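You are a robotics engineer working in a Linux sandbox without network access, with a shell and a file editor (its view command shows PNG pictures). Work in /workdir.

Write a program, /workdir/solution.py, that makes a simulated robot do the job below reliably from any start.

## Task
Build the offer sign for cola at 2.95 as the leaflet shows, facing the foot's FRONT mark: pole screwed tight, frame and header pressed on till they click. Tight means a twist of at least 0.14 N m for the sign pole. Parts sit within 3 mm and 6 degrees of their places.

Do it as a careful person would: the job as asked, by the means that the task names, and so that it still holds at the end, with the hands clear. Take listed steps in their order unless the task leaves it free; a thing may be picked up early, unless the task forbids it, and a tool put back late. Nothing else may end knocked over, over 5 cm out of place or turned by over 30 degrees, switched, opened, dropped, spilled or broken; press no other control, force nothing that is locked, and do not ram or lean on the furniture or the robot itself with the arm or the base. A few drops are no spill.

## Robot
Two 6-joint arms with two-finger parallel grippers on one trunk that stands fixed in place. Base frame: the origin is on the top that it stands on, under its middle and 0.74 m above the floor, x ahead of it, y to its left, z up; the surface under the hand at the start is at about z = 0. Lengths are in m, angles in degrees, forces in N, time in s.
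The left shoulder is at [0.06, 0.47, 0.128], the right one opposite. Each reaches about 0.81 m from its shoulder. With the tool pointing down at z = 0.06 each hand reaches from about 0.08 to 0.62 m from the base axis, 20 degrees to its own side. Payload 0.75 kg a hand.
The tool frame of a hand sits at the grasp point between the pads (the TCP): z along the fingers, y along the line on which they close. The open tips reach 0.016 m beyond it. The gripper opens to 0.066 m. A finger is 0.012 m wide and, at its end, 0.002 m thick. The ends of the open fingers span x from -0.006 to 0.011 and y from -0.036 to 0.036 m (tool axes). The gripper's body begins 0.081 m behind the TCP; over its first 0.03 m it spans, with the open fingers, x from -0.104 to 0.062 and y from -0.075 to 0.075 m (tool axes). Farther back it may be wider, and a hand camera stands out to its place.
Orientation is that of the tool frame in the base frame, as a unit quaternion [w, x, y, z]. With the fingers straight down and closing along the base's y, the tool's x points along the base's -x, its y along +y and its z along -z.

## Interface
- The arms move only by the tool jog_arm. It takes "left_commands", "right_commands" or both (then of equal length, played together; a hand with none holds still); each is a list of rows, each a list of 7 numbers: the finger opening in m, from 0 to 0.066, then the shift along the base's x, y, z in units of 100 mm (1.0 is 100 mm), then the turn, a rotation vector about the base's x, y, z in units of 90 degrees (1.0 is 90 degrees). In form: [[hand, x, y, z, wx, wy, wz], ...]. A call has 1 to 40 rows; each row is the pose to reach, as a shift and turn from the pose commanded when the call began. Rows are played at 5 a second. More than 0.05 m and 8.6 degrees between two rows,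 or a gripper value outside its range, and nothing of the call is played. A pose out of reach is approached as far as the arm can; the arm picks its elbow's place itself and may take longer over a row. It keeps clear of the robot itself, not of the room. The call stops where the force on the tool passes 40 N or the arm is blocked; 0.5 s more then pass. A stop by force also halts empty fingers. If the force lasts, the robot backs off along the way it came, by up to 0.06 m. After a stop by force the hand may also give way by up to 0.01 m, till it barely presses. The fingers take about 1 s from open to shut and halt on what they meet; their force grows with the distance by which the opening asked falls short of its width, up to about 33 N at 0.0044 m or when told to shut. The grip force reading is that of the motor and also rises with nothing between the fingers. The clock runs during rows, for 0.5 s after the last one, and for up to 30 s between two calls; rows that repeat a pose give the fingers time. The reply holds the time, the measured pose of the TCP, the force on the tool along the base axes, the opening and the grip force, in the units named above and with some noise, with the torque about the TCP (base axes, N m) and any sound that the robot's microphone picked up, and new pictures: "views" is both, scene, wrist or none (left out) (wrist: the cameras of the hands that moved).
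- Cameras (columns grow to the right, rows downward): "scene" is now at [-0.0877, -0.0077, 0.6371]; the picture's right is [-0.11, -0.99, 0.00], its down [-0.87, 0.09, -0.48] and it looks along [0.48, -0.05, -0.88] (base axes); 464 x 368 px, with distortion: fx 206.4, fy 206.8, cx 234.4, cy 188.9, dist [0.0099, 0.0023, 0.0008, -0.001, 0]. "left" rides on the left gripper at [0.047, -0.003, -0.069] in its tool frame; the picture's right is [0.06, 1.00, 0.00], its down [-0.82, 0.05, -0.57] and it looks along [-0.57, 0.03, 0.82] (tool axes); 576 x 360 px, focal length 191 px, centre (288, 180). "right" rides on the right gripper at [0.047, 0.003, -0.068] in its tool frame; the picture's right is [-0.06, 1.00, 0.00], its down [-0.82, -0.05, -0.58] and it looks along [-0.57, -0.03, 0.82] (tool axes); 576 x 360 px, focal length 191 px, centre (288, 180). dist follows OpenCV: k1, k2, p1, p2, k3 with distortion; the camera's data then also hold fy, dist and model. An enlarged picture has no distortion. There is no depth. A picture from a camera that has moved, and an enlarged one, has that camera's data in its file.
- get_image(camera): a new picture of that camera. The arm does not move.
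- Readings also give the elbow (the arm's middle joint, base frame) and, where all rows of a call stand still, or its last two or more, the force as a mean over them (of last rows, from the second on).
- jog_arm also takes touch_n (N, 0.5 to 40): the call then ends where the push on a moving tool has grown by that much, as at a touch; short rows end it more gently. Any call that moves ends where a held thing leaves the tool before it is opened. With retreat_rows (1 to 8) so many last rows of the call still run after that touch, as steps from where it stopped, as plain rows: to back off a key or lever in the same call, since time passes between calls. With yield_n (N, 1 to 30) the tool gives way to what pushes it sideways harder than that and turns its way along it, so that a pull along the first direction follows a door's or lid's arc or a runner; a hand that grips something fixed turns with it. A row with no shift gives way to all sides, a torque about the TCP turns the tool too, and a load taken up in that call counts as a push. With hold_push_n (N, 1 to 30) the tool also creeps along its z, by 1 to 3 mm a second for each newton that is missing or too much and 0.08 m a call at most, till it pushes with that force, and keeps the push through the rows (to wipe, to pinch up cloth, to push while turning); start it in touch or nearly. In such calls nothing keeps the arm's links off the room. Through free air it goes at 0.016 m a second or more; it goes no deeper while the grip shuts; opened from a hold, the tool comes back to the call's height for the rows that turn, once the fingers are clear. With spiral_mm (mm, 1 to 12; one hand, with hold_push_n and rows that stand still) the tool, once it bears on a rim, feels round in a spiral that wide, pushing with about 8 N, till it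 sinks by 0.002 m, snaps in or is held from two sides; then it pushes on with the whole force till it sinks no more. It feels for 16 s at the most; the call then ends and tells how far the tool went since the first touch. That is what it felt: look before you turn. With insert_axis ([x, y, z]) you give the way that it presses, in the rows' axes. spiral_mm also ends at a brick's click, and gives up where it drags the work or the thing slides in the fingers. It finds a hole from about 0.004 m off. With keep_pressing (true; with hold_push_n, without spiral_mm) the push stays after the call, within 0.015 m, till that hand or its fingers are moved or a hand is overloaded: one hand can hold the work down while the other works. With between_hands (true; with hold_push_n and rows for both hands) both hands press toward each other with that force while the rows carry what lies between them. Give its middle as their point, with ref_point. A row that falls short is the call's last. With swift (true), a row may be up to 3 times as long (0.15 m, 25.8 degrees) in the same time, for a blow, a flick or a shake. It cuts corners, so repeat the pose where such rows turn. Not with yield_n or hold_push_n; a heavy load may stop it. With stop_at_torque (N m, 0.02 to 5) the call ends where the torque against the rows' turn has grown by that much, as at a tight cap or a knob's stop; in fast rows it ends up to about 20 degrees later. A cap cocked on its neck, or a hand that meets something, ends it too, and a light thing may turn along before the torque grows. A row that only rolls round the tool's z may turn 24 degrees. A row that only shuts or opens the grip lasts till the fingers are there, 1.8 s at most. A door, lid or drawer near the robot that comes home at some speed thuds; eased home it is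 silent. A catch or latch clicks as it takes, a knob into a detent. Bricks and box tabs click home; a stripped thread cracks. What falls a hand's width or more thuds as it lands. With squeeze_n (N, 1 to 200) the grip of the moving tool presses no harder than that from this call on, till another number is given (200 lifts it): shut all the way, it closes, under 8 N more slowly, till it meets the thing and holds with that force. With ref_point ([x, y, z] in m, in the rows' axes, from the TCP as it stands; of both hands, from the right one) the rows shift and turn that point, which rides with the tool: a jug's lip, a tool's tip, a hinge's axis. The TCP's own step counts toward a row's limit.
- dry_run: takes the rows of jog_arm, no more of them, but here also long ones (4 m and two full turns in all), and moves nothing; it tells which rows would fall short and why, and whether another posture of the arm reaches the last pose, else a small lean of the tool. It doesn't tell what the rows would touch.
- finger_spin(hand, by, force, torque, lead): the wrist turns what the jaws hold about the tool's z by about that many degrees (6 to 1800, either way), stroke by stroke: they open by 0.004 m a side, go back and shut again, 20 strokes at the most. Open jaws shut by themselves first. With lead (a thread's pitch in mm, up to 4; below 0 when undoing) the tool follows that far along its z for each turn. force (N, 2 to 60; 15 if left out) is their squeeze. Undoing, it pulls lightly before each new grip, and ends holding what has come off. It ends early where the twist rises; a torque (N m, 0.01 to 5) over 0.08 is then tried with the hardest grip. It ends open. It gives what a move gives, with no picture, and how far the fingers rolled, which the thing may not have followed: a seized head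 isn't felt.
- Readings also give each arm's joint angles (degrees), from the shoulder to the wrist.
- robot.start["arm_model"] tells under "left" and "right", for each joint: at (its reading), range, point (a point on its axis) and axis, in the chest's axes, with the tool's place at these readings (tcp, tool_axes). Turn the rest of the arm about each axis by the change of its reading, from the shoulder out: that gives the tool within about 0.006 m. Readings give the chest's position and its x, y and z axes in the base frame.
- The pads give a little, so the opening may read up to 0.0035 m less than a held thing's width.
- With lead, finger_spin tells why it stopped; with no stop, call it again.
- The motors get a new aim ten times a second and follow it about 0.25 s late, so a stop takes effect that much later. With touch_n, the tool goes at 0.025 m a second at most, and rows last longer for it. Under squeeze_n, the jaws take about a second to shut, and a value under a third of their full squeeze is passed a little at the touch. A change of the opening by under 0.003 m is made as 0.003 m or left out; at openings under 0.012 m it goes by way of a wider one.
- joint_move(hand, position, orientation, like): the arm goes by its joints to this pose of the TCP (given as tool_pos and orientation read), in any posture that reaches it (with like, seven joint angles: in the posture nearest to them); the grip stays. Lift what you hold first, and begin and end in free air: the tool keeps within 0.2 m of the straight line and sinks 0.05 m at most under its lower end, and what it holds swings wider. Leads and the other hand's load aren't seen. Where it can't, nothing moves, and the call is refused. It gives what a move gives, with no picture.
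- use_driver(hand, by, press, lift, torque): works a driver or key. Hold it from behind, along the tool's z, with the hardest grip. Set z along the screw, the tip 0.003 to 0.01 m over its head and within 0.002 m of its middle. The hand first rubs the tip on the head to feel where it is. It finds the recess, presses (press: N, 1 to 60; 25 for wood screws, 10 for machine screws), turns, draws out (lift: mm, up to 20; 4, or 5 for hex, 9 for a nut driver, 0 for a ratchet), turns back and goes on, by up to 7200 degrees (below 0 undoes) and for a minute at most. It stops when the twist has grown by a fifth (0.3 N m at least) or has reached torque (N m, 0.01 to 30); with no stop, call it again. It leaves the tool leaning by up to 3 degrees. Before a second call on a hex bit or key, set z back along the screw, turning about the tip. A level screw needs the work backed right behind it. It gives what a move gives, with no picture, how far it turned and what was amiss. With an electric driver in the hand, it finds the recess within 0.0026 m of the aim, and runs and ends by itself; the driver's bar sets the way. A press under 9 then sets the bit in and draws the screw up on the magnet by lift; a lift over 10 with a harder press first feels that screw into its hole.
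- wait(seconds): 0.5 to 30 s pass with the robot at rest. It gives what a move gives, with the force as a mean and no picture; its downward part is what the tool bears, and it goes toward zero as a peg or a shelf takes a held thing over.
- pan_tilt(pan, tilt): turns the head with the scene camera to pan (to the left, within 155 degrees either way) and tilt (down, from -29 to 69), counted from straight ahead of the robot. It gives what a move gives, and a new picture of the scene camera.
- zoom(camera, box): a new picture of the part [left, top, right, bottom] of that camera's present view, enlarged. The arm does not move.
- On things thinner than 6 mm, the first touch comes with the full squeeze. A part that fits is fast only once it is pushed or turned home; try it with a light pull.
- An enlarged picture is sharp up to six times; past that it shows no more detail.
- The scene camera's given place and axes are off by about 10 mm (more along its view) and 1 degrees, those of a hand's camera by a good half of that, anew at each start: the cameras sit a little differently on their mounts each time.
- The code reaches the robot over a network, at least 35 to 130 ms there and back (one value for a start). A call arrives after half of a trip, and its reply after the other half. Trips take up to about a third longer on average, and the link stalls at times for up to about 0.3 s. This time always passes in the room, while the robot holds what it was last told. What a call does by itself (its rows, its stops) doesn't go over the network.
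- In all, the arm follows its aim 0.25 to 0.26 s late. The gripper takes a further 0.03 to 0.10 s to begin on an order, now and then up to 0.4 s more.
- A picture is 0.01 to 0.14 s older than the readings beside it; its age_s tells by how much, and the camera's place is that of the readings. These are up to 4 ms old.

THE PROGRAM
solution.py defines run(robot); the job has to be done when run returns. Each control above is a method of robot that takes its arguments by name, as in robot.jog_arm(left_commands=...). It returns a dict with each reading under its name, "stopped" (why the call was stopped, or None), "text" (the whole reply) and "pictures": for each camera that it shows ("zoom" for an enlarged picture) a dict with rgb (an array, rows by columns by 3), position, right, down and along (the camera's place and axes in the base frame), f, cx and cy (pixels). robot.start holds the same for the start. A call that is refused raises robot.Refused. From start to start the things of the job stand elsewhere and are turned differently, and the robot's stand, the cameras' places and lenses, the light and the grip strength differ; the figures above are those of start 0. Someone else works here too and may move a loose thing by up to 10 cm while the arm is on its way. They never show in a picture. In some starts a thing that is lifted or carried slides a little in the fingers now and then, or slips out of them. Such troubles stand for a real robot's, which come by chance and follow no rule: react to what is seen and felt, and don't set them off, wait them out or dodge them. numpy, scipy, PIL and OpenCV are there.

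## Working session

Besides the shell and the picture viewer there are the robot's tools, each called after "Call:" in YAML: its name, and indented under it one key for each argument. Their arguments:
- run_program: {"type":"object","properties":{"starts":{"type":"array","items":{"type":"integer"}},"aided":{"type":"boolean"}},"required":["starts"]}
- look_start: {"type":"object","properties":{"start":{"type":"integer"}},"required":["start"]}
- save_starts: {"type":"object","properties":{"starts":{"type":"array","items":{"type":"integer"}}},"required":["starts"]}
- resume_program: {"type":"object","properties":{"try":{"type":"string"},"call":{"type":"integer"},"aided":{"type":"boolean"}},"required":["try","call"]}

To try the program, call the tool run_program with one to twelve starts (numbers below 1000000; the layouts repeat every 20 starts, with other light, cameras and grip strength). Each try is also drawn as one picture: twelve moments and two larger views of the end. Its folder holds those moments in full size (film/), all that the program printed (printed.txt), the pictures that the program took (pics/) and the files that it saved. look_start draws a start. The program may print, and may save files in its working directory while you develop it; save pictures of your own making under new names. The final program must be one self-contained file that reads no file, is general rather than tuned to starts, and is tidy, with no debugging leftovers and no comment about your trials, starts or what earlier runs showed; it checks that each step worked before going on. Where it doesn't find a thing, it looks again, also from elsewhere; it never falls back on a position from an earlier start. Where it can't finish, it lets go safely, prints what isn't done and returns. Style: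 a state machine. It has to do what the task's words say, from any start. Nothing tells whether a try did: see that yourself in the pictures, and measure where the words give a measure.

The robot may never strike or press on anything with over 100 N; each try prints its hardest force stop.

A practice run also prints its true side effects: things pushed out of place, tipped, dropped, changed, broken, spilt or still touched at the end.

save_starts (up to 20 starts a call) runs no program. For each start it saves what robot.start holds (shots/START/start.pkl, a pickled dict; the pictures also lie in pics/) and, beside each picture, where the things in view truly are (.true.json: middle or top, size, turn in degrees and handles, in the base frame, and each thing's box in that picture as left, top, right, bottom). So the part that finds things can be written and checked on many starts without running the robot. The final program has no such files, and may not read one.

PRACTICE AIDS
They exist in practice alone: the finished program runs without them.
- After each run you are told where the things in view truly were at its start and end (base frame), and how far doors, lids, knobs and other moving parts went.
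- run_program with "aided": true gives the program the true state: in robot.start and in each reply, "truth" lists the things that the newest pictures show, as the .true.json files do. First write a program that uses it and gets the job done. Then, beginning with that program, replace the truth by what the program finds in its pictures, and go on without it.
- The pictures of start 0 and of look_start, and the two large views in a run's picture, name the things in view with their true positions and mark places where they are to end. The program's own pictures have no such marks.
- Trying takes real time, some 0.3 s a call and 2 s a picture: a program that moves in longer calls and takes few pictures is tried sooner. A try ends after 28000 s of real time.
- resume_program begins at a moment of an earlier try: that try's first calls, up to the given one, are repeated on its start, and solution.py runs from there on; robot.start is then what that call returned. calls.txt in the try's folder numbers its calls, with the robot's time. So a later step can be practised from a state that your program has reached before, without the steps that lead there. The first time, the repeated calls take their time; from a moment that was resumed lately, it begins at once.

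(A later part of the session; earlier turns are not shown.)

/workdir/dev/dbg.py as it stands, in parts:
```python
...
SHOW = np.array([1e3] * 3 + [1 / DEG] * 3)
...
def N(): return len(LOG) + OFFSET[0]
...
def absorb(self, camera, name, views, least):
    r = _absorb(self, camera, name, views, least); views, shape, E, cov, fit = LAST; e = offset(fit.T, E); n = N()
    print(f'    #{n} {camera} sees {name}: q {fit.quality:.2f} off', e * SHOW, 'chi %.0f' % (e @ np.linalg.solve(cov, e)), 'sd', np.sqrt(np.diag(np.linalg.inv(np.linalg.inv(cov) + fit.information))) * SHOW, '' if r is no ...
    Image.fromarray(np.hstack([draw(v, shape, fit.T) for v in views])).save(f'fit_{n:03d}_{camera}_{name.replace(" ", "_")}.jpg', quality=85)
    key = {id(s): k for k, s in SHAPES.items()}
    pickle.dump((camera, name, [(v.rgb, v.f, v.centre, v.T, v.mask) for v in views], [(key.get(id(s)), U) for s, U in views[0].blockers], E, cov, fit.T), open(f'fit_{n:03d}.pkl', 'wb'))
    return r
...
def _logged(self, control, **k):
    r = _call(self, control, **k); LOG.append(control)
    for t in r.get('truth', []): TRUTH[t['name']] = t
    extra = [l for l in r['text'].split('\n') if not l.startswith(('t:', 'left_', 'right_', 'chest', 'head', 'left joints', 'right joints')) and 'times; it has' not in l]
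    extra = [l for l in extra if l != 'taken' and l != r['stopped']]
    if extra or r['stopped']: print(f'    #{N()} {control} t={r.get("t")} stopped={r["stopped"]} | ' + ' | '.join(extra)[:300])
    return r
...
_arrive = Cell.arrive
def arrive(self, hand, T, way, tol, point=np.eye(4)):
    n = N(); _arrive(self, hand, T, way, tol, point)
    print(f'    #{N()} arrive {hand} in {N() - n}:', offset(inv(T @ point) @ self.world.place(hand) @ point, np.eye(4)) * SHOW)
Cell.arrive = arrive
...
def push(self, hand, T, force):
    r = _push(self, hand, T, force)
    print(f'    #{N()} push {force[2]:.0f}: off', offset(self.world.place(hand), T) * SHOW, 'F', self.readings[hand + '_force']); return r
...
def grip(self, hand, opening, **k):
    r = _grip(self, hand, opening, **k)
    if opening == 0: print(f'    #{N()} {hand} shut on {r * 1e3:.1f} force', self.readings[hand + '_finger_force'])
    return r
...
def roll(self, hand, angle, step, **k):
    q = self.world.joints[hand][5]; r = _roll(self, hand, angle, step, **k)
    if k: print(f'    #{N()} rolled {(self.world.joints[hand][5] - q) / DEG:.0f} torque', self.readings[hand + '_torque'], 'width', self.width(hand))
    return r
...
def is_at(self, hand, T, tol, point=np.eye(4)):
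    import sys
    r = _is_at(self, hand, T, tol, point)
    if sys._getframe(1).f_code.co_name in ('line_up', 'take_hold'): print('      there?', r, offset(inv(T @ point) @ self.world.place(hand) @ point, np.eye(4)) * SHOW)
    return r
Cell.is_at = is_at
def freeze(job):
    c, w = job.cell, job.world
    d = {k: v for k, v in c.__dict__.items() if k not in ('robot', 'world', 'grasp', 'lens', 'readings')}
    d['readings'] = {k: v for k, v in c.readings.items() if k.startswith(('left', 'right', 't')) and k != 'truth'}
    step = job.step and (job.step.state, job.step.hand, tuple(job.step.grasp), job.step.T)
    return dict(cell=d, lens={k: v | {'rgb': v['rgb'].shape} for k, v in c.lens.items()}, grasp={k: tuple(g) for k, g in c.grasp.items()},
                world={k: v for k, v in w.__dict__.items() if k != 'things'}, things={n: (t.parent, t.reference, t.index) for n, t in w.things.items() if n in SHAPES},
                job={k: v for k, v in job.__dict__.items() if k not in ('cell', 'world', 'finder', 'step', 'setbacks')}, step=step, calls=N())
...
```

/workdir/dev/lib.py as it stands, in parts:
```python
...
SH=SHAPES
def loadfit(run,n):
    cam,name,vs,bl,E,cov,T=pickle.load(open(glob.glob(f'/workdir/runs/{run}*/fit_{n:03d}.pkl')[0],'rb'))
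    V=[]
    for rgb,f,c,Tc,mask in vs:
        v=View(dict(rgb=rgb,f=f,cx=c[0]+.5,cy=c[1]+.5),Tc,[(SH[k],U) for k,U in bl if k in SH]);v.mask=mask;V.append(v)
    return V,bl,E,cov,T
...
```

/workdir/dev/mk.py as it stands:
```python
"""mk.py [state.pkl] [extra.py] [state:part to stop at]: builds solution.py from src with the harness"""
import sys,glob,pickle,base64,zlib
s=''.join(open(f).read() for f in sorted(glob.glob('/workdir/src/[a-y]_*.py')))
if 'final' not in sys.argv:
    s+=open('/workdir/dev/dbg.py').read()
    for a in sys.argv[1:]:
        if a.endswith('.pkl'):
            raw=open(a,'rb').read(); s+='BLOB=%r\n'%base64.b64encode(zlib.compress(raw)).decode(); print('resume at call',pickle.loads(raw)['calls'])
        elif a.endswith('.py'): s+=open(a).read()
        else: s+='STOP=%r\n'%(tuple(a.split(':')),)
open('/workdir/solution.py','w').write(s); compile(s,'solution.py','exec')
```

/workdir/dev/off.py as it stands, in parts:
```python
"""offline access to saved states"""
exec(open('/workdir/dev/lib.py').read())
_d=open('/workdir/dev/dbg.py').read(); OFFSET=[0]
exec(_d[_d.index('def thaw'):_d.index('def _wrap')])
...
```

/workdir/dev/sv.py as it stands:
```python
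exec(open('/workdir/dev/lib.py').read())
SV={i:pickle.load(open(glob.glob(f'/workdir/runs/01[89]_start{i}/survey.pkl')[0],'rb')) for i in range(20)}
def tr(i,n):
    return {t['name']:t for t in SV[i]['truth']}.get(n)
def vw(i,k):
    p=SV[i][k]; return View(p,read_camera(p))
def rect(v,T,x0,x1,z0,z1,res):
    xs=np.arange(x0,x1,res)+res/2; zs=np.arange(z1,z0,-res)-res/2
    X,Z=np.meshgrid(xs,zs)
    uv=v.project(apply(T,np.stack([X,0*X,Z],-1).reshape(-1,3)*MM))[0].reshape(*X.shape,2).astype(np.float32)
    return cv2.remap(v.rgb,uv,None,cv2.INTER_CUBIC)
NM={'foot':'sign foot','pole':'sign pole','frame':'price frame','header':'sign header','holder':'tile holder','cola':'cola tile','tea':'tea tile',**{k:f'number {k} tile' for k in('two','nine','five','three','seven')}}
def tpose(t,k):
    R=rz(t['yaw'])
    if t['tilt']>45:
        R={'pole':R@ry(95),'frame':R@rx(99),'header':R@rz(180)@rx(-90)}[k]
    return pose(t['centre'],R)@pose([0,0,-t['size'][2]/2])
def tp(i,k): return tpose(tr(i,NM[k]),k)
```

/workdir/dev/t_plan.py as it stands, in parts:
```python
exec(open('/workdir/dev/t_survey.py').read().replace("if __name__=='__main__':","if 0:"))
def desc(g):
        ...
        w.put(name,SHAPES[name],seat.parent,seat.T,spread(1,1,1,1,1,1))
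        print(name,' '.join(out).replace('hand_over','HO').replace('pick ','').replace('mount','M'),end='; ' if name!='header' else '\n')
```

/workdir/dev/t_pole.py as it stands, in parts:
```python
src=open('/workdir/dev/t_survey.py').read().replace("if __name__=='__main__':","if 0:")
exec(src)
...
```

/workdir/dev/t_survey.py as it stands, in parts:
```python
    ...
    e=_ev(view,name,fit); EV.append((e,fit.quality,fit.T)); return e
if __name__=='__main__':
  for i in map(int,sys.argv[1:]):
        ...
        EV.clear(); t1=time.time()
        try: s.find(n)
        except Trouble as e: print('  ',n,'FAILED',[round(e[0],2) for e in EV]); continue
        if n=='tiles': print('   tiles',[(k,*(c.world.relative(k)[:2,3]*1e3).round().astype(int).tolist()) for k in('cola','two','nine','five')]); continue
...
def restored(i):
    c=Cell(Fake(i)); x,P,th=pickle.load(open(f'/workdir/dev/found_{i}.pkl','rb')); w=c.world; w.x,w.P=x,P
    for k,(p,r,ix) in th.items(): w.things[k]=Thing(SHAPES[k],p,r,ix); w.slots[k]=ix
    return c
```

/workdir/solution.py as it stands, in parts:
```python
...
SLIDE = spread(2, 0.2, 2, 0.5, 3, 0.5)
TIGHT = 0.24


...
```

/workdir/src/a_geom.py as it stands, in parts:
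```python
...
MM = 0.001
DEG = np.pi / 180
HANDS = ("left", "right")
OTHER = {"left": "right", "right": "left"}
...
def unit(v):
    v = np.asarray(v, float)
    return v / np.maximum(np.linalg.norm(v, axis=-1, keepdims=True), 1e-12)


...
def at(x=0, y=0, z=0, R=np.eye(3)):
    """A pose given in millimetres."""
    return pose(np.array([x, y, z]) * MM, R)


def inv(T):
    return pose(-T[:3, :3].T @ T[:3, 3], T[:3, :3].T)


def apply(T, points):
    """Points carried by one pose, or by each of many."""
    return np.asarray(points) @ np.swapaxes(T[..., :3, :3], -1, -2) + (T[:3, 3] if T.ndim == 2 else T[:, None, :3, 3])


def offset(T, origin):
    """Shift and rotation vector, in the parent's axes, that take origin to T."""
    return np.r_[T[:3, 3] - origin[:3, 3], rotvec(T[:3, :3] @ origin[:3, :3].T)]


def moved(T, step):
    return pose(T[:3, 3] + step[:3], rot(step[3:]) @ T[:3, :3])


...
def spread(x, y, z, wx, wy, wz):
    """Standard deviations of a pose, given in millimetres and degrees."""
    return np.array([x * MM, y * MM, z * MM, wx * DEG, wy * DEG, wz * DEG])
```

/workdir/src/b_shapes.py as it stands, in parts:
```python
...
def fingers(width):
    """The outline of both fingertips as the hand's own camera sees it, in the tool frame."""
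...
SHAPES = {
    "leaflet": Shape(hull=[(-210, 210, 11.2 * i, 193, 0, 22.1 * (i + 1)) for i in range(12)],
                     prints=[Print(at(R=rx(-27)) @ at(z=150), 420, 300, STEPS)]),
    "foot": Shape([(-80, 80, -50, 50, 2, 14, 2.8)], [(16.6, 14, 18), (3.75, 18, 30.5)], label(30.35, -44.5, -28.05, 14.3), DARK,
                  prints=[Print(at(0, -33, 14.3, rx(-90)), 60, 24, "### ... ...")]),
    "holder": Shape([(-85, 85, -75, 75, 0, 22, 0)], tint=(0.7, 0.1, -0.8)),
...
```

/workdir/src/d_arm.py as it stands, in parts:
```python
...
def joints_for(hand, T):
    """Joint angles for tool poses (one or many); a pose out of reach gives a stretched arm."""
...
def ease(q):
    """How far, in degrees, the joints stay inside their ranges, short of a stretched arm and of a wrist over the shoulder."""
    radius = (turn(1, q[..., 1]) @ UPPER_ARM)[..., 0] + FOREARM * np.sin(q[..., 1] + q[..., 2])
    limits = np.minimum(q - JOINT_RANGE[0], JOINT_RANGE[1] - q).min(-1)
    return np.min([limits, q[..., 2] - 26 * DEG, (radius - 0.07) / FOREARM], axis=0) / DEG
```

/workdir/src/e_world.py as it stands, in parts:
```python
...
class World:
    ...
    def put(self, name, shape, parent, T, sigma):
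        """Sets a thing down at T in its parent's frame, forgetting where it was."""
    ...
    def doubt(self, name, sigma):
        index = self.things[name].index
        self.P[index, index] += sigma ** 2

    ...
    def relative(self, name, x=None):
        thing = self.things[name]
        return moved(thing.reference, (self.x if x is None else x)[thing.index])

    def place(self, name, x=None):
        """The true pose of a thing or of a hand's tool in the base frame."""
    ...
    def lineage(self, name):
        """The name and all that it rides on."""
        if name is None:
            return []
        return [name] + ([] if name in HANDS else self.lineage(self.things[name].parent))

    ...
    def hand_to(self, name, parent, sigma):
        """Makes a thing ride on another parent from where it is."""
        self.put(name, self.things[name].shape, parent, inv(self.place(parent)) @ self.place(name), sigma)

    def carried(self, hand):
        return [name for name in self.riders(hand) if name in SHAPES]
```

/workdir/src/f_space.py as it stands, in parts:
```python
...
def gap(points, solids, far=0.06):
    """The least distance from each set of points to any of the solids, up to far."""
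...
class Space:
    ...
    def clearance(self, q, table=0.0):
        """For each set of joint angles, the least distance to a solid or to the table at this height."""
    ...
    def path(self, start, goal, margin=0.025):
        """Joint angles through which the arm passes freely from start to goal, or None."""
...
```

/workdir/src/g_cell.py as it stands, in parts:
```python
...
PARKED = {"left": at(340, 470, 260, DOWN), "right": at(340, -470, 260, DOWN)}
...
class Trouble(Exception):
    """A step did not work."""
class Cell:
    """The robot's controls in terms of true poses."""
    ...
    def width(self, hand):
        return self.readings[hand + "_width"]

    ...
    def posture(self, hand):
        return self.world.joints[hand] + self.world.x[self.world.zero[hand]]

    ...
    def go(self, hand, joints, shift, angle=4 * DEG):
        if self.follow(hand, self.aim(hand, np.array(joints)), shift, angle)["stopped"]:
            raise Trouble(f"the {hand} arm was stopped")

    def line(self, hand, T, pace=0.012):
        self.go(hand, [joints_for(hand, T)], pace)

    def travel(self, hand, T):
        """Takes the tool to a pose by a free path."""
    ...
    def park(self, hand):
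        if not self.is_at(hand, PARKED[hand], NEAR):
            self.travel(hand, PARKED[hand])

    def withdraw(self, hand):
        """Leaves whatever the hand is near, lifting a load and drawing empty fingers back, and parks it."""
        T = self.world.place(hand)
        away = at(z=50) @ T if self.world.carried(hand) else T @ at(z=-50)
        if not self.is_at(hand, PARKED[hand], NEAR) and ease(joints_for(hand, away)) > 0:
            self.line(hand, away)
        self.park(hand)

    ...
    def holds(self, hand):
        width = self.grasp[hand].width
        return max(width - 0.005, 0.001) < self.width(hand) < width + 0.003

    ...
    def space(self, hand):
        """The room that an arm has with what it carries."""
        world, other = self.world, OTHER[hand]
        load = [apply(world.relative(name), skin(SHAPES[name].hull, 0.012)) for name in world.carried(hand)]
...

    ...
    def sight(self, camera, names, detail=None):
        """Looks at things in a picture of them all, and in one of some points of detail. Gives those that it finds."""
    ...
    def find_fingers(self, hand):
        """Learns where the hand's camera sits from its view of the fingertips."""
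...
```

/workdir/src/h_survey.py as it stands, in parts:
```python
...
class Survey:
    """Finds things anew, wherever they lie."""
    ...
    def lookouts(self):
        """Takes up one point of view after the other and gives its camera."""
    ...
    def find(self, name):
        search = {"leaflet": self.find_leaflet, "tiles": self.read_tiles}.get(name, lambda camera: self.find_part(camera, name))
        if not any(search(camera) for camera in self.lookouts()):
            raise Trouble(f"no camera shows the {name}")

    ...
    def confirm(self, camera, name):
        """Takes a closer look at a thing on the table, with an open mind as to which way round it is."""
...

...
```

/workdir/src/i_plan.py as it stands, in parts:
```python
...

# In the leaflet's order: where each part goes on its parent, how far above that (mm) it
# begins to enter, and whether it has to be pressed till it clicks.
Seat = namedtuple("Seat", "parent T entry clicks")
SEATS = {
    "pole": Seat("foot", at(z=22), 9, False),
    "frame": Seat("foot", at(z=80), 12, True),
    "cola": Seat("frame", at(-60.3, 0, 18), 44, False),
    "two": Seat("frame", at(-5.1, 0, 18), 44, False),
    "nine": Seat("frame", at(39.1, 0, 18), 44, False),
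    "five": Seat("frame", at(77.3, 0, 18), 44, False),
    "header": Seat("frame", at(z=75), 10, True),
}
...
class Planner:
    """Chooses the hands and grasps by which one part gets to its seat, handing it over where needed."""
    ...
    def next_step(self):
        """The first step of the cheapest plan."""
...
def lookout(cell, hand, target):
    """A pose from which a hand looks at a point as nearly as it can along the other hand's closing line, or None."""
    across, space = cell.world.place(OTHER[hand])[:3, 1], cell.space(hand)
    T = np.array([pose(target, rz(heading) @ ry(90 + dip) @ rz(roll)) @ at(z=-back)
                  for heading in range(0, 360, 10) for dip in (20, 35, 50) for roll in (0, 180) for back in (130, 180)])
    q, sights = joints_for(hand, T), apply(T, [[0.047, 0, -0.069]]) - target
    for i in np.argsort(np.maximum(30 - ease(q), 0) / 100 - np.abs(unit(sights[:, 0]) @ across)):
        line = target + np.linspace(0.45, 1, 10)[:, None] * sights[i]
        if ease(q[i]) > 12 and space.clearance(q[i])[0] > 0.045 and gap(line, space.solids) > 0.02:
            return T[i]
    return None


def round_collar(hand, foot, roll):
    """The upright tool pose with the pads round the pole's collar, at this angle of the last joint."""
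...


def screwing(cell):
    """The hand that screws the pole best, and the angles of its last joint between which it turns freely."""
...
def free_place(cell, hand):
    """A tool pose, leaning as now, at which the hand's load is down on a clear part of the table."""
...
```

```bash
cd /workdir && cat > src/j_job.py <<'E'


# ---------------------------------------------------------------- the job

SETBACKS = 12
SEARCH = ((0, 0), (0, 0), (0, 1), (0, -1), (1, 0), (-1, 0))
GRIP_SLACK = spread(2.5, 0.3, 3, 1, 3, 1)
SLIDE = spread(1, 0.1, 1, 0.5, 3, 0.5)
NUDGE = spread(1, 1, 0, 0, 0, 0.7)
TIGHT = 0.24


class Missing(Trouble):
    def __init__(self, name):
        super().__init__(f"the {name} is not where it was")
        self.name = name


class Job:
    """The state machine: each state is a method that gives the name of the next one."""

    def __init__(self, robot):
        self.cell = Cell(robot)
        self.world, self.finder = self.cell.world, Survey(self.cell)
        self.todo, self.unknown = list(SEATS), ["leaflet", "foot", "holder", "frame", "header", "tiles", "pole"]
        self.step, self.watcher, self.setbacks = None, "scene", []

    def run(self, state="calibrate"):
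        while state != "done":
            try:
                state = getattr(self, state)()
            except (Trouble, self.cell.robot.Refused) as trouble:
                print(f"Setback in {state}: {trouble}.")
                self.setbacks.append(trouble)
                if state in ("give_up", "finish"):
                    state = {"give_up": "finish", "finish": "done"}[state]
                else:
                    state = "recover" if len(self.setbacks) < SETBACKS else "give_up"
        print("Not done: " + ", ".join(self.todo) + "." if self.todo else "The sign is built.")

    @property
    def part(self):
        return self.todo[0]

    @property
    def seat(self):
        return SEATS[self.part]

    # States

    def calibrate(self):
        for hand in HANDS:
            self.cell.find_fingers(hand)
        return "survey"

    def survey(self):
        while self.unknown:
            if not self.finder.find(self.unknown[0]) and self.unknown[0] not in self.world.things:
                raise Trouble(f"no camera shows the {self.unknown[0]}")
            self.unknown.pop(0)
        return "choose"

    def choose(self):
        if not self.todo:
            return "finish"
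        if self.world.things[self.part].parent == self.seat.parent:
            return "screw" if self.part == "pole" else "check"
        self.step = Planner(self.cell, self.part).next_step()
        if self.step.state != "hand_over":
            self.cell.park(OTHER[self.step.hand])
        return self.step.state

    def pick(self):
        cell, world, name = self.cell, self.world, self.part
        _, hand, grasp, _ = self.step
        planned = world.place(name)
        cell.grip(hand, grasp.opening)
        cell.travel(hand, planned @ grasp.T @ at(z=-90))
        parent = world.things[name].parent
        if parent:
            world.doubt(parent, 5 * NUDGE)
            self.see(hand, parent, name)
        elif not self.finder.confirm(hand, name):
            raise Missing(name)
        if (np.abs(offset(world.place(name), planned)) > spread(30, 30, 30, 15, 15, 15)).any():
            return "choose"
        self.take_hold(hand, grasp)
        cell.line(hand, at(z=50) @ world.place(hand))
        self.in_hand(hand)
        return "choose"

    def hand_over(self):
        cell, world = self.cell, self.world
        _, taker, grasp, T = self.step
        giver = OTHER[taker]
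        cell.park(taker)
        cell.travel(giver, T @ inv(world.relative(self.part)))
        self.in_hand(giver)
        cell.grip(taker, grasp.opening)
        cell.travel(taker, world.place(self.part) @ grasp.T @ at(z=-90))
        self.see(taker, self.part)
        self.take_hold(taker, grasp)
        self.let_go(giver)
        self.in_hand(taker)
        return "choose"

    def mount(self):
        cell, world, name, seat, hand = self.cell, self.world, self.part, self.seat, self.step.hand
        cell.travel(hand, self.over_seat(seat.entry + 40))
        self.post_watcher()
        world.doubt("foot", 5 * NUDGE)
        self.watch()
        self.come_over_seat(seat.entry + 20)
        for aside in SEARCH:
            self.line_up(aside)
            T, cell.clicked = self.over_seat(0, aside), False
            cell.push(hand, at(z=max(seat.entry - 13, 0)) @ T, -8 * Z)
            self.touched()
            if cell.clicked or self.has_entered():
                break
            cell.line(hand, at(z=seat.entry + 15) @ T)
        else:
            raise Trouble(f"the {name} does not enter its place")
        cell.line(hand, T, 0.005)
        for force in range(14, 45, 5) if seat.clicks else [4]:
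            if not cell.clicked and cell.readings[hand + "_force"][2] < 35:
                cell.push(hand, T, -force * Z)
        cell.line(hand, T, 0.005)
        if seat.clicks and not cell.clicked:
            raise Trouble(f"the {name} does not click")
        world.put(name, SHAPES[name], seat.parent, self.step.T, spread(0.5, 0.5, 2, 0.5, 0.5, 1))
        self.touched()
        self.let_go(hand)
        return "choose"

    def screw(self):
        cell, world = self.cell, self.world
        hand, first, last = screwing(cell)
        self.step, self.watcher = self.step._replace(hand=hand, T=at(z=18)), "scene"
        cell.park(OTHER[hand])
        cell.grip(hand, 0.056)
        cell.travel(hand, round_collar(hand, world.place("foot"), first) @ at(z=-90))
        self.see(hand, "foot")
        cell.line(hand, round_collar(hand, world.place("foot"), first) @ at(z=-20))
        turned, snug = 0, False
        while turned < 6 * 360:
            self.see(hand, "foot")
            T = round_collar(hand, world.place("foot"), first)
            cell.arrive(hand, T, T @ at(z=-20), spread(1, 1, 2, 1, 1, 10))
            if cell.grip(hand, 0, squeeze_n=200 if snug else 20) < 0.024:
                raise Missing("pole")
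            stopped = cell.roll(hand, 45, 1.5, stop_at_torque=TIGHT) if snug else cell.roll(hand, last - first, 12, stop_at_torque=0.14)
            angle = cell.posture(hand)[5] / DEG - first
            cell.grip(hand, 0.056, squeeze_n=200)
            world.doubt("foot", 2 * NUDGE)
            if snug and stopped:
                world.put("pole", SHAPES["pole"], "foot", self.step.T, spread(0.1, 0.1, 2, 0.2, 0.2, 1))
                cell.line(hand, T @ at(z=-75))
                return "check"
            cell.roll(hand, -angle, 22)
            turned, snug = turned + max(angle, 45), stopped
        raise Trouble("the pole does not come tight")

    def check(self):
        self.post_watcher()
        self.watch()
        if (np.abs(self.misplacement()) > spread(2.5, 2.5, 2, 4, 4, 4)).any():
            raise Trouble(f"the {self.part} does not sit in its place")
        self.todo.pop(0)
        self.watcher = "scene"
        return "choose"

    def recover(self):
        """Backs off, and notes what has to be looked for again."""
        cell, world, trouble = self.cell, self.world, self.setbacks[-1]
        self.watcher = "scene"
        for hand in sorted(HANDS, key=lambda hand: len(world.carried(hand))):
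            for name in world.carried(hand):
                if not cell.holds(hand):
                    del world.things[name]
                    self.unknown.append(name)
            if not world.carried(hand) and cell.opening[hand] == 0:
                cell.grip(hand, min(cell.width(hand) + 0.02, 0.066), squeeze_n=200)
            cell.withdraw(hand)
        if isinstance(trouble, Missing) and trouble.name in world.things:
            root = world.lineage(trouble.name)[-1]
            again = len(self.setbacks) > 1 and str(self.setbacks[-2]) == str(trouble)
            if root in HANDS:
                world.doubt(trouble.name, 4 * SLIDE)
            else:
                self.unknown.append(trouble.name if again and trouble.name == self.part else root)
        return "survey"

    def give_up(self):
        """Sets down on the table what a hand still holds."""
        cell, world = self.cell, self.world
        for hand in HANDS:
            cell.withdraw(hand)
            for name in world.carried(hand):
                T = free_place(cell, hand)
                cell.travel(hand, at(z=60) @ T)
                cell.line(hand, T, 0.005)
                world.hand_to(name, None, GRIP_SLACK)
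                self.let_go(hand)
        return "finish"

    def finish(self):
        for hand in HANDS:
            self.cell.park(hand)
        return "done"

    # Taking and letting go

    def see(self, camera, *names):
        found = self.cell.sight(camera, names)
        for name in names:
            if name not in found:
                raise Missing(name)

    def feel(self, hand):
        """Checks that the part is still held; it may have slid in the fingers."""
        if not self.cell.holds(hand):
            raise Trouble(f"the {self.part} has left the hand")
        self.world.doubt(self.part, SLIDE)

    def in_hand(self, hand):
        self.feel(hand)
        if not self.cell.sight(hand, [self.part]):
            self.world.doubt(self.part, 4 * SLIDE)
            self.cell.sight(hand, [self.part])

    def take_hold(self, hand, grasp):
        """Brings the fingers round the part, looking at it on the way, and shuts them."""
        cell, world, name = self.cell, self.world, self.part
        tolerance = spread(1.5, 1, 2, 1, 1.5, 1.5)
        cell.line(hand, world.place(name) @ grasp.T @ at(z=-45))
        for _ in range(4):
            self.see(hand, name)
            T = world.place(name) @ grasp.T
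            if cell.is_at(hand, T @ at(z=-16), 1.3 * tolerance):
                break
            cell.arrive(hand, T @ at(z=-16), T @ at(z=-45), tolerance)
        cell.line(hand, T, 0.005)
        cell.grasp[hand] = grasp
        cell.grip(hand, 0)
        if not cell.holds(hand):
            raise Missing(name)
        world.put(name, SHAPES[name], hand, inv(grasp.T), GRIP_SLACK)

    def let_go(self, hand):
        self.cell.grip(hand, self.cell.grasp[hand].width + 0.02)
        self.cell.line(hand, self.world.place(hand) @ at(z=-45))

    # Bringing a part to its seat

    def post_watcher(self):
        """Sets the other hand where its camera sees the seat from the side; else the scene camera stands in."""
        other, target = OTHER[self.step.hand], apply(self.world.place(self.seat.parent) @ self.step.T, self.seat.entry * MM * Z)
        T = lookout(self.cell, other, target) if self.watcher == "scene" else None
        if T is not None:
            self.cell.grip(other, 0.066)
            self.cell.travel(other, T)
            self.watcher = other

    def watch(self):
        """Looks at the part and at what it goes on, from the working hand and from the side."""
        world, seat, hand = self.world, self.seat, self.step.hand
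        if world.carried(hand):
            self.feel(hand)
        names = [*reversed(world.lineage(seat.parent)), self.part]
        zone = np.array(list(itertools.product((-seat.reach, seat.reach), (-10, 10), (seat.entry - 10, seat.entry + 20)))) * MM
        missing = [seat.parent, self.part]
        for camera in dict.fromkeys((hand, self.watcher, "scene")):
            if missing or camera == self.watcher:
                found = self.cell.sight(camera, names, apply(world.place(seat.parent) @ self.step.T, zone))
                missing = [name for name in missing if name not in found]
        if missing:
            raise Missing(missing[0])

    def touched(self):
        self.world.doubt("foot", NUDGE)
        if self.seat.parent == "frame":
            self.world.doubt("frame", spread(0, 0, 0, 0, 0, 0.5))

    def misplacement(self):
        """How far the part is from its place, in the axes of that place."""
        return offset(inv(self.world.place(self.seat.parent) @ self.step.T) @ self.world.place(self.part), np.eye(4))

    def has_entered(self):
        self.watch()
        error = self.misplacement()
        return error[2] < (self.seat.entry - 5) * MM and np.abs(error[:2]).max() < 3 * MM

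    def over_seat(self, height, aside=(0, 0)):
        """The tool's pose at which the held part is so many millimetres over its place and aside."""
        return self.world.place(self.seat.parent) @ at(*aside, height) @ self.step.T @ inv(self.world.relative(self.part))

    def come_over_seat(self, height, aside=(0, 0)):
        self.cell.arrive(self.step.hand, self.over_seat(height, aside), self.over_seat(height + 18, aside),
                         ALIGNED, self.world.relative(self.part))

    def line_up(self, aside):
        """Brings the part just over its place, till the cameras agree that it is there."""
        height = self.seat.entry + 5
        for _ in range(4):
            self.come_over_seat(height, aside)
            self.watch()
            if self.cell.is_at(self.step.hand, self.over_seat(height, aside), 1.3 * ALIGNED, self.world.relative(self.part)):
                break


def run(robot):
    Job(robot).run()
E
python3 - <<'E'
def sub(f,*pairs):
    s=open(f).read()
    for a,b in pairs:
        assert s.count(a)==1,(f,a,s.count(a)); s=s.replace(a,b)
    open(f,'w').write(s)
open('/workdir/dev/ed.py','w').write('''def sub(f,*pairs):
    f='/workdir/'+f; s=open(f).read()
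    for a,b in pairs:
        assert s.count(a)==1,(f,a,s.count(a)); s=s.replace(a,b)
    open(f,'w').write(s)
''')
sub('src/j_job.py',('TIGHT = 0.24\n','ALIGNED = spread(0.6, 0.5, 3, 0.7, 0.7, 0.5)\nTIGHT = 0.24\n'))
sub('src/i_plan.py',('''how far above that (mm) it
# begins to enter, and whether it has to be pressed till it clicks.
Seat = namedtuple("Seat", "parent T entry clicks")''','''how far above that (mm) it begins to
# enter, how far to each side the fit reaches, and whether it has to be pressed till it clicks.
Seat = namedtuple("Seat", "parent T entry reach clicks")'''),
('at(z=22), 9,','at(z=22), 9, 18,'),('at(z=80), 12,','at(z=80), 12, 30,'),('at(-60.3, 0, 18), 44,','at(-60.3, 0, 18), 44, 42,'),
('at(-5.1, 0, 18), 44,','at(-5.1, 0, 18), 44, 26,'),('at(39.1, 0, 18), 44,','at(39.1, 0, 18), 44, 26,'),('at(77.3, 0, 18), 44,','at(77.3, 0, 18), 44, 26,'),('at(z=75), 10,','at(z=75), 10, 106,'))
sub('src/e_world.py',('''        thing = self.things[name]
        return moved(thing.reference, (self.x if x is None else x)[thing.index])''','''        """A thing's pose in its parent's frame. What a hand holds turns about the fingers."""
        thing = self.things[name]
        step = (self.x if x is None else x)[thing.index]
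        return moved(np.eye(4), step) @ thing.reference if thing.parent in HANDS else moved(thing.reference, step)'''))
sub('src/h_survey.py',('''        if not any(search(camera) for camera in self.lookouts()):
            raise Trouble(f"no camera shows the {name}")''','''        return any(search(camera) for camera in self.lookouts())'''))
sub('dev/dbg.py',("""'' if r is not None else 'REJECTED')""","""'' if r else 'REJECTED')"""),
("""    extra = [l for l in extra if l != 'taken' and l != r['stopped']]""","""    extra = [l for l in extra if l != 'taken' and l != r['stopped'] and not l.startswith('stops so far')]"""),
("""    n = N(); _arrive(self, hand, T, way, tol, point)
    print(f'    #{N()} arrive {hand} in {N() - n}:', offset(inv(T @ point) @ self.world.place(hand) @ point, np.eye(4)) * SHOW)""",
"""    errs = []; go = self.go
    def g(*a):
        go(*a); errs.append(offset(inv(T @ point) @ self.world.place(hand) @ point, np.eye(4)) * SHOW)
    self.go = g
    try: _arrive(self, hand, T, way, tol, point)
    finally: del self.go
    print(f'    #{N()} arrive {hand}:', *[e[:3] for e in errs[:-1]], errs[-1])"""),
("""def freeze(job):""","""_watch = Job.watch
def watch(self):
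    _watch(self); w = self.world
    if self.part == 'header' or self.part == 'cola': print('      frame on foot', offset(w.relative('frame'), SEATS['frame'].T) * SHOW)
    print(f'    #{N()} MISPLACED', self.misplacement() * SHOW, 'in hand' if w.carried(self.step.hand) else '', offset(w.relative(self.part), w.things[self.part].reference) * SHOW)
Job.watch = watch
def freeze(job):"""),
("""' '.join""" if False else """    print(f'    #{n} {camera} sees {name}: q {fit.quality:.2f} off', e * SHOW, 'chi %.0f' % (e @ np.linalg.solve(cov, e)), 'sd', np.sqrt(np.diag(np.linalg.inv(np.linalg.inv(cov) + fit.information))) * SHOW,""",
"""    print(f'    #{n} {camera} sees {name}: q {fit.quality:.2f} off', e * SHOW, 'chi %.0f' % (e @ np.linalg.solve(cov, e)),"""),
("""open(f'fit_{n:03d}.pkl', 'wb'))""","""open(f'fit_{n:03d}_{name}.pkl', 'wb'))"""))
sub('dev/lib.py',("def loadfit(run,n):","def loadfit(run,n,name=''):"),("fit_{n:03d}.pkl","fit_{n:03d}*{name}.pkl"))
sub('dev/t_survey.py',("""        try: s.find(n)
""","""        try: s.find(n) or (_ for _ in ()).throw(Trouble())
"""))
E
export OMP_NUM_THREADS=1 OPENBLAS_NUM_THREADS=1; (python3 dev/t_survey.py 0 1 2 3 4 5 6 7 8 9 > /tmp/sa.txt 2>&1 &  python3 dev/t_survey.py 10 11 12 13 14 15 16 17 18 19 > /tmp/sb.txt 2>&1; wait); cat /tmp/sa.txt /tmp/sb.txt | grep -v "leaflet\|tiles" | awk '/^==/{printf "\n%s",$3;next}{printf " |%s",$0}' | sed 's/  */ /g; s/\. / /g; s/\.\]/]/g; s/ n [0-9]* [0-9.]*s//g; s/best //g'
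```

```text
0 | foot [11 2 -1 0 -0 -1] 1.10 q 0.91 next 0.63 | holder [10 -1 -0 0 0 -0] 1.08 q 0.68 next 0.72 | frame [15 -0 -0 0 1 -1] 0.89 q 0.89 next 0.57 | header [17 -1 -0 0 0 -1] 1.09 q 0.79 next 0.90 | pole [15 0 -0 0 0 -1] 0.64 q 0.64 next 0.38
1 | foot [ 1 -9 -1 0 -0 0] 1.16 q 0.97 next 0.68 | holder [ 3 -12 -0 -0 0 -0] 0.98 q 0.58 next 0.58 | frame [ 2 -9 0 0 -0 0] 1.06 q 0.91 next 0.63 | header [ 2 -8 -0 -0 -0 0] 1.08 q 0.91 next 0.91 | pole [ 1 -9 -0 0 -0 0] 0.72 q 0.72 next 0.30
2 | foot [ 3 16 -1 0 -0 -1] 1.16 q 0.97 next 0.68 | holder [ 3 8 -0 -0 -0 -0] 1.02 q 0.62 next 0.64 | frame [ 3 11 0 -0 -0 -0] 1.07 q 0.94 next 0.59 | header [ 3 11 -0 -0 -0 -0] 1.12 q 0.95 next 0.95 | pole [ 0 12 -0 -0 -0 -1] 0.67 q 0.67 next 0.30
3 | foot [16 -1 -0 0 -0 -0] 1.03 q 0.84 next 0.59 | holder [19 -6 -0 0 -0 0] 1.05 q 0.65 next 0.68 | frame [12 -4 0 0 -0 1] 1.09 q 0.94 next 0.67 | header [14 -2 -0 -0 0 -0] 0.83 q 0.65 next 0.65 | pole [13 -5 -0 0 -0 1] 0.69 q 0.69 next 0.36
4 | foot [ 0 -1 -0 -0 -0 1] 1.14 q 0.96 next 0.67 | holder [ 4 -3 0 0 -0 1] 1.04 q 0.67 next 0.71 | frame [-2 -0 0 -0 -0 0] 1.11 q 0.96 next 0.68 | header [-2 2 -0 0 -0 1] 1.11 q 0.94 next 0.94 | pole [-3 -0 -0 -0 -0 1] 0.88 q 0.88 next 0.45
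5 | foot [ -4 -11 -1 -0 -0 0] 1.14 q 0.96 next 0.67 | holder [ -4 -12 -0 -0 0 0] 0.98 q 0.58 next 0.62 | frame [-5 -9 1 0 -0 -0] 1.09 q 0.95 next 0.64 | header [-5 -8 -0 0 -0 -0] 1.12 q 0.94 next 0.94 | pole [-6 -9 -0 -0 -0 -0] 0.88 q 0.88 next 0.52
6 | foot [-4 5 -1 0 -0 -0] 1.12 q 0.93 next 0.68 | holder [-0 5 0 -0 0 -0] 0.96 q 0.56 next 0.56 | frame [-1 7 1 0 -0 -0] 1.12 q 0.95 next 0.76 | header [ 3 6 -0 0 0 -0] 1.09 q 0.75 next 0.91 | pole [ 1 7 -0 -0 0 -0] 0.63 q 0.63 next 0.29
7 | foot [-6 -6 -0 0 0 0] 1.16 q 0.97 next 0.70 | holder [ 0 -8 0 0 0 -0] 1.10 q 0.70 next 0.71 | frame [-2 -6 0 0 -0 0] 1.11 q 0.96 next 0.68 | header [-2 -5 -0 -0 0 -0] 0.87 q 0.69 next 0.76 | pole [-2 -5 -0 -0 0 0] 0.69 q 0.69 next 0.47
8 | foot [ 2 -13 -1 -0 -0 -0] 1.12 q 0.93 next 0.66 | holder [ 3 -16 -0 -0 0 -1] 0.97 q 0.57 next 0.59 | frame [ 5 -12 0 -0 -0 -0] 1.11 q 0.96 next 0.70 | header [ 8 -13 -0 0 0 -0] 1.10 q 0.77 next 0.92 | pole [ 6 -10 -0 -0 0 -1] 0.78 q 0.78 next 0.30
9 | foot [-1 2 -0 0 0 -1] 1.13 q 0.94 next 0.65 | holder [-4 -1 -0 -0 -0 -1] 1.06 q 0.66 next 0.73 | frame [ 2 1 1 0 -0 -0] 1.12 q 0.96 next 0.68 | header [ 1 0 -0 -0 -0 -1] 0.92 q 0.84 next 0.84 | pole [-0 4 -0 0 0 -1] 0.61 q 0.61 next 0.42
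10 | foot [ 2 8 -0 0 0 1] 1.15 q 0.96 next 0.68 | holder [ 7 2 -0 -0 0 1] 0.99 q 0.59 next 0.59 | frame [-0 4 -0 0 1 1] 0.90 q 0.90 next 0.78 | header [-2 7 -0 -0 -0 1] 1.12 q 0.95 next 0.95 | pole [-35 34 -0 -4 -4 55] 0.76 q 0.76 next 0.46
11 | foot [ 0 -2 -1 -0 -0 0] 1.17 q 0.98 next 0.70 | holder [ 1 -2 -0 -0 0 -0] 1.02 q 0.62 next 0.64 | frame [-1 1 -0 0 -1 0] 0.86 q 0.86 next 0.51 | header [-1 1 -0 0 -0 0] 1.13 q 0.95 next 0.95 | pole [-2 1 -0 0 0 0] 0.76 q 0.76 next 0.37
12 | foot [-6 -8 -1 -0 -0 -1] 1.14 q 0.95 next 0.65 | holder [ -9 -11 -0 -0 -0 -0] 0.99 q 0.59 next 0.59 | frame [ -5 -11 -0 0 -1 0] 0.95 q 0.95 next 0.60 | header [ -5 -11 -0 -0 -0 -0] 1.13 q 0.95 next 0.95 | pole [-7 -9 -0 0 0 -0] 0.74 q 0.74 next 0.43
13 | foot [-10 -4 -1 -0 0 -0] 1.16 q 0.97 next 0.68 | holder [-9 -3 0 0 0 -1] 1.04 q 0.64 next 0.65 | frame [-6 0 0 0 -0 -0] 1.06 q 0.91 next 0.63 | header [-7 -2 -0 -0 -0 -0] 1.07 q 0.93 next 0.93 | pole [-9 -1 -0 0 0 -0] 0.58 q 0.58 next 0.24
14 | foot [-2 3 -1 -0 0 -0] 1.17 q 0.98 next 0.68 | holder [-0 -5 -0 -0 -0 0] 0.95 q 0.55 next 0.55 | frame [-4 1 -0 0 1 -0] 0.91 q 0.91 next 0.80 | header [-4 3 -0 -0 -0 -0] 1.12 q 0.94 next 0.94 | pole [-4 3 -0 -0 0 -0] 0.61 q 0.61 next 0.27
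15 | foot [-1 -4 -0 0 0 1] 1.16 q 0.97 next 0.68 | holder [ 3 -8 -0 0 0 0] 1.02 q 0.62 next 0.68 | frame [-1 -5 0 -0 -0 0] 1.03 q 0.92 next 0.65 | header [ 1 -3 -0 -0 0 -0] 1.02 q 0.73 next 0.84 | pole [-0 -4 -0 -0 -0 -0] 0.69 q 0.69 next 0.21
16 | foot [-0 11 -1 -0 -0 1] 1.15 q 0.96 next 0.68 | holder [ 6 11 -0 -0 0 1] 1.07 q 0.67 next 0.67 | frame [ 0 15 -0 0 1 1] 0.83 q 0.83 next 0.66 | header [ 3 16 -0 0 0 1] 1.01 q 0.70 next 0.83 | pole [ 1 13 -0 0 -0 0] 0.65 q 0.65 next 0.36
17 | foot [ 3 -7 -1 -0 -0 -0] 1.13 q 0.94 next 0.65 | holder [ 6 -9 -0 -0 0 -0] 0.93 q 0.53 next 0.57 | frame [ 8 -6 0 0 -0 -1] 1.04 q 0.91 next 0.63 | header [ 6 -7 -0 0 -0 -0] 1.13 q 0.95 next 0.95 | pole [ 5 -5 -0 -0 0 -0] 0.70 q 0.70 next 0.23
18 | foot [ 8 4 -1 0 -0 -1] 1.15 q 0.97 next 0.67 | holder [ 8 -0 -0 -0 -0 -0] 1.04 q 0.64 next 0.64 | frame [10 4 0 -0 -0 -0] 1.08 q 0.93 next 0.66 | header [ 8 3 -0 -0 -0 -1] 1.11 q 0.94 next 0.94 | pole [ 7 5 -0 -0 -0 -1] 0.54 q 0.54 next 0.36
19 | foot [ 6 -12 -1 0 -0 0] 1.15 q 0.96 next 0.68 | holder [ 9 -11 0 -0 0 -0] 0.94 q 0.54 next 0.54 | frame [ 5 -9 -0 0 1 1] 0.82 q 0.82 next 0.64 | header [10 -7 -0 0 0 -0] 1.10 q 0.78 next 0.92 | pole [ -4 -54 -0 6 -2 55] 0.68 q 0.68 next 0.33
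```

```bash
cd /workdir && cat > dev/t_plan.py <<'E'
exec(open('/workdir/dev/t_survey.py').read().replace("if __name__=='__main__':","if 0:"))
def desc(g):
    p=apply(g.T,[.002,0,.008])*1e3; z=g.T[:3,2]; return f"{p[0]:.0f},{p[1]:.0f},{p[2]:.0f}/{np.arccos(-z[2])/DEG:.0f}"
def be(c,hand,T,path=True):
    q=joints_for(hand,T); ok=not path or c.space(hand).path(c.posture(hand),q) is not None
    c.world.joints[hand]=q-c.world.x[c.world.zero[hand]]; return '' if ok else ' NOPATH'
for i in map(int,sys.argv[1:]):
    c=restored(i); w=c.world; print('==',i,end=' ')
    for name,seat in SEATS.items():
        t0=time.time(); out=[]
        try:
            while True:
                P=Planner(c,name); s=P.next_step(); o=OTHER[s.hand]
                if s.state!='hand_over': out.append(be(c,o,PARKED[o]))
                c.readings[s.hand+'_width']=s.grasp.opening
                if s.state=='mount':
                    c.readings[s.hand+'_width']=s.grasp.width; c.readings[o+'_width']=.066
                    T=w.place(seat.parent)@s.T@s.grasp.T
                    out.append('M q3=%.0f e%.0f'%(joints_for(s.hand,T)[2]/DEG,ease(joints_for(s.hand,T)))+be(c,s.hand,at(z=seat.entry+40)@T))
                    L=lookout(c,o,apply(w.place(seat.parent)@s.T,seat.entry*MM*Z))
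                    out.append('NOLOOK' if L is None else 'L%.0f'%(np.arccos(abs(L[:3,2]@T[:3,1]))/DEG)+be(c,o,L))
                    be(c,s.hand,T@at(z=-45),False); c.readings[s.hand+'_width']=s.grasp.width+.02; break
                out.append(f'{s.state} {s.hand[0]} {desc(s.grasp)}')
                if s.state=='hand_over': out.append(be(c,s.hand,PARKED[s.hand])+be(c,o,s.T@inv(w.relative(name))))
                G=w.place(name)@s.grasp.T; out.append(be(c,s.hand,G@at(z=-90)))
                be(c,s.hand,at(z=50)@G if s.state=='pick' else G,False); c.readings[s.hand+'_width']=s.grasp.width
                if s.state=='hand_over': be(c,o,w.place(o)@at(z=-45),False); c.readings[o+'_width']=c.grasp[o].width+.02
                c.grasp[s.hand]=s.grasp; w.put(name,SHAPES[name],s.hand,inv(s.grasp.T),spread(1,1,1,1,1,1))
        except Trouble as e: out.append('FAILED')
        w.put(name,SHAPES[name],seat.parent,seat.T,spread(1,1,1,1,1,1))
        print(name,' '.join(filter(None,out)).replace('hand_over','HO').replace('pick ',''),end='; ' if name!='header' else '\n',flush=True)
E
export OMP_NUM_THREADS=1 OPENBLAS_NUM_THREADS=1; time (python3 dev/t_plan.py 0 1 2 3 4 5 6 7 8 9 > /tmp/sa.txt 2>&1 &  python3 dev/t_plan.py 10 11 12 13 14 15 16 17 18 19 > /tmp/sb.txt 2>&1; wait); cat /tmp/sa.txt /tmp/sb.txt
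```

```text
== 0 pole l 0,0,44/60 M q3=97 e28 L40; frame l 65,14,9/90 HO r 0,0,14/10 M q3=95 e53 L36; cola r 0,0,60/0 M q3=93 e14 L45; two r 0,0,60/15 M q3=94 e16 L40; nine r 0,0,60/0 M q3=65 e9 L28; five r 9,0,59/15 M q3=69 e11 L28; header l -65,-4,19/90 HO r 0,0,27/0 M q3=72 e34 L40
== 1 pole l 0,0,44/75 M q3=130 e20 L36; frame l 0,0,14/0 M q3=88 e49 L30; cola l 0,0,60/15 M q3=62 e25 L21; two r 0,0,60/45 M q3=57 e29 L24; nine l 0,0,60/45 M q3=71 e18 L26; five l 0,0,60/30 M q3=80 e30 L24; header l 0,0,27/15 M q3=82 e41 L26
== 2 pole l 0,0,9/90 HO r 0,0,44/30 M q3=97 e24 L29; frame l 0,0,14/0 M q3=94 e52 L29; cola r 0,0,60/15 M q3=88 e56 L43; two r 0,0,60/15 M q3=71 e45 L29; nine r 0,0,60/30 M q3=76 e44 L23 NOPATH; five r 0,0,60/30 M q3=63 e37 L23 NOPATH; header l 0,0,27/15 M q3=95 e55 L29
== 3 pole l 0,0,44/45 M q3=75 e30 L34; frame l -80,0,14/45 HO r 0,0,14/10 M q3=102 e26 L50; cola r 0,0,60/15 M q3=85 e23 L34; two r 0,0,60/15 M q3=97 e28 L44; nine r 0,0,60/0 M q3=94 e24 L50; five r 0,0,60/0 M q3=102 e27 L50; header l -65,-3,19/90 HO r 0,0,27/15 M q3=95 e27 L39
== 4 pole l 0,0,44/75 M q3=117 e29 L47; frame l 0,0,14/0 M q3=89 e27 L33; cola r 0,0,60/30 M q3=59 e33 L20; two r 0,0,60/30 M q3=79 e43 L26; nine r 0,0,60/30 M q3=91 e39 L33; five r 0,0,60/15 M q3=85 e54 L33; header l 0,0,27/15 M q3=90 e33 L33
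== 5 pole l 0,0,44/75 M q3=66 e16 L37; frame l 0,0,14/10 M q3=64 e34 L20; cola r 26,0,59/30 M q3=59 e33 L36; two r 0,0,60/30 M q3=66 e39 L36; nine r 0,0,60/30 M q3=73 e44 L27; five r 0,0,60/30 M q3=79 e47 L27; header l 0,0,27/30 M q3=77 e48 L20
== 6 pole l 0,0,9/90 HO r 0,0,44/0 M q3=109 e17 L48; frame l -80,0,14/45 HO r 0,0,14/10 M q3=109 e55 L24; cola r 0,0,60/0 M q3=91 e43 L20; two r 0,0,60/0 M q3=97 e44 L24; nine r 0,0,60/0 M q3=101 e45 L24; five r 0,0,60/0 M q3=103 e45 L24; header l -65,-3,19/90 HO r 0,0,27/15 M q3=99 e46 L24
== 7 pole r 0,0,44/45 M q3=120 e14 L24; frame l -80,0,14/45 HO r 0,0,14/10 M q3=64 e32 L20; cola r 0,0,60/0 M q3=85 e16 L20; two r 0,0,60/15 M q3=86 e18 L24; nine r 0,0,60/15 M q3=74 e15 L24; five r 0,0,60/15 M q3=61 e13 L24; header l 65,-3,19/90 HO r 0,0,27/15 M q3=81 e17 L24
== 8 pole r 0,0,44/60 M q3=129 e37 L43; frame l -80,0,14/45 HO r 0,0,14/10 M q3=100 e56 L20; cola r 0,0,60/0 M q3=86 e41 L20; two r 0,0,60/0 M q3=90 e42 L20; nine r 0,0,60/0 M q3=92 e43 L20; five r 0,0,60/0 M q3=92 e43 L20; header l 65,-4,19/90 HO r 0,0,27/30 M q3=81 e27 L20
== 9 pole l 0,0,9/90 HO r 0,0,44/30 M q3=96 e30 L22; frame l 58,0,52/45 HO r 0,0,14/10  NOPATH M q3=51 e25 L20; cola r 0,0,60/30 M q3=61 e35 L20; two r 0,0,60/30 M q3=67 e40 L20; nine r 0,0,60/30 M q3=70 e42 L20; five r 0,0,60/15 M q3=66 e38 L22; header l 0,0,27/15 M q3=87 e32 L20
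== 10 pole l 0,0,9/105 HO r 0,0,44/0 M q3=86 e34 L37; frame l -65,14,9/90 HO r 0,0,14/0 M q3=82 e45 L26; cola r 0,0,60/0 M q3=90 e13 L42; two r 0,0,60/15 M q3=91 e15 L26; nine r 0,0,60/15 M q3=79 e12 L21; five r 0,0,60/15 HO l 9,0,14/90 HO r 0,0,60/30 M q3=84 e43 L20; header l 0,0,27/15 M q3=69 e43 L21
== 11 pole l 0,0,9/90 HO r 0,0,44/0 M q3=66 e17 L25; frame l -65,14,9/90 HO r 0,0,14/10 M q3=75 e40 L21; cola r 0,0,60/30 M q3=72 e43 L21; two r 0,0,60/30 M q3=89 e40 L21; nine r 0,0,60/15 M q3=84 e54 L21; five r 0,0,60/15 M q3=94 e56 L25; header l 0,0,27/30 M q3=61 e35 L38
== 12 pole l 0,0,44/60 M q3=105 e42 L35; frame l -65,14,9/90 HO r 0,0,14/10 M q3=86 e47 L20; cola r 0,0,60/15 M q3=73 e43 L20; two r 0,0,60/0 M q3=72 e36 L20; nine r 0,0,60/0 M q3=77 e38 L20; five r 0,0,60/0 M q3=80 e39 L20; header l 0,0,27/15 M q3=70 e38 L20
== 13 pole l 0,0,44/0 M q3=70 e18 L53; frame l 0,0,14/0 M q3=65 e35 L24; cola r 0,0,60/30 M q3=71 e42 L30; two r 0,0,60/15 M q3=69 e43 L30; nine r 0,0,60/15 M q3=77 e47 L30; five r 0,0,60/15 M q3=83 e48 L30; header l 0,0,27/30 M q3=90 e43 L20
== 14 pole l 0,0,44/75 M q3=125 e22 L53; frame l -65,14,9/90 HO r 0,0,14/10 M q3=67 e36 L29; cola r 0,0,60/30 M q3=62 e36 L23; two r 0,0,60/30 M q3=69 e42 L29; nine r 0,0,60/15 M q3=65 e39 L29; five r 0,0,60/15 M q3=69 e40 L27; header l 0,0,27/0 M q3=68 e32 L20
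== 15 pole l 0,0,44/75 M q3=114 e30 L28; frame l 0,0,14/0 M q3=80 e31 L39; cola r 0,0,60/15 M q3=90 e57 L35; two r 0,0,60/15 M q3=74 e47 L28; nine r 0,0,60/30 M q3=79 e42 L22; five r 0,0,60/0 HO l 9,0,14/90 HO r 0,0,60/30 M q3=67 e40 L20; header l 65,-3,19/90 HO r 0,0,27/30 M q3=87 e43 L22
== 16 pole l 0,0,44/0 M q3=95 e48 L35; frame l -65,14,9/90 HO r 0,0,14/10 M q3=49 e23 L24; cola r -26,0,59/15 HO l 26,0,59/45 M q3=101 e55 L21; two l -9,0,59/45 HO r 9,0,14/90 HO l 0,0,60/0 M q3=83 e40 L21; nine l 0,0,60/30 M q3=78 e26 L26; five l 0,0,60/30 M q3=84 e29 L26; header l -65,-3,19/90 HO r 60,0,11/180 HO l 0,0,27/15 M q3=87 e44 L26
== 17 pole r 0,0,44/60 M q3=119 e36 L36; frame l -80,0,14/45 HO r 0,0,14/10 M q3=102 e51 L20; cola r 0,0,60/0 M q3=101 e45 L20; two r 0,0,60/0 M q3=97 e44 L20; nine r 0,0,60/0 M q3=93 e43 L20; five r 0,0,60/0 M q3=88 e42 L20; header l -60,0,27/30 HO r 0,0,27/30 M q3=85 e24 L20
== 18 pole l 0,0,44/45 M q3=129 e24 L54; frame l 0,0,14/0 M q3=94 e52 L32; cola l 0,0,60/30 M q3=120 e41 L32; two r 0,0,60/30 M q3=82 e42 L25; nine r 0,0,60/15 M q3=77 e49 L32; five r 0,0,60/15 M q3=88 e56 L40; header l 0,0,27/15 M q3=95 e27 L32
== 19 pole l 0,0,44/60 M q3=97 e37 L48; frame l 65,14,9/90 HO r 0,0,14/10 M q3=72 e39 L21; cola r 0,0,60/15 M q3=80 e49 L25; two r 0,0,60/30 M q3=82 e49 L21; nine r 0,0,60/30 M q3=74 e44 L21; five r 0,0,60/30 M q3=63 e37 L21; header l 65,-3,19/90 HO r 0,0,27/30 M q3=78 e50 L21
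real	2m42.798s
user	4m40.036s
sys	0m3.869s
```

```bash
cd /workdir && python3 - <<'E'
exec(open('dev/ed.py').read())
sub('src/i_plan.py',('''    for i in np.argsort(np.maximum(30 - ease(q), 0) / 100 - np.abs(unit(sights[:, 0]) @ across)):
        line = target + np.linspace(0.45, 1, 10)[:, None] * sights[i]
        if ease(q[i]) > 12 and space.clearance(q[i])[0] > 0.045 and gap(line, space.solids) > 0.02:
            return T[i]
    return None
''','''    order = np.argsort(np.maximum(30 - ease(q), 0) / 100 - np.abs(unit(sights[:, 0]) @ across))
    clear = (i for i in order if ease(q[i]) > 12 and space.clearance(q[i])[0] > 0.045
             and gap(target + np.linspace(0.45, 1, 10)[:, None] * sights[i], space.solids) > 0.02)
    return next((T[i] for i in itertools.islice(clear, 0, 30, 5) if space.path(cell.posture(hand), q[i]) is not None), None)
'''))
E
python3 dev/mk.py; cat > dev/log.sh <<'E'
#!/bin/bash
# log.sh RUN [from] [to]
cat /workdir/runs/$1*/printed.txt | sed 's/  */ /g; s/\. / /g; s/\.\]/]/g; s/-0 /0 /g; s/\[ /[/g' | cut -c1-${4:-190} | sed -n "${2:-1},${3:-100000}p"
E
chmod +x dev/log.sh
```

```text
(no output)
```

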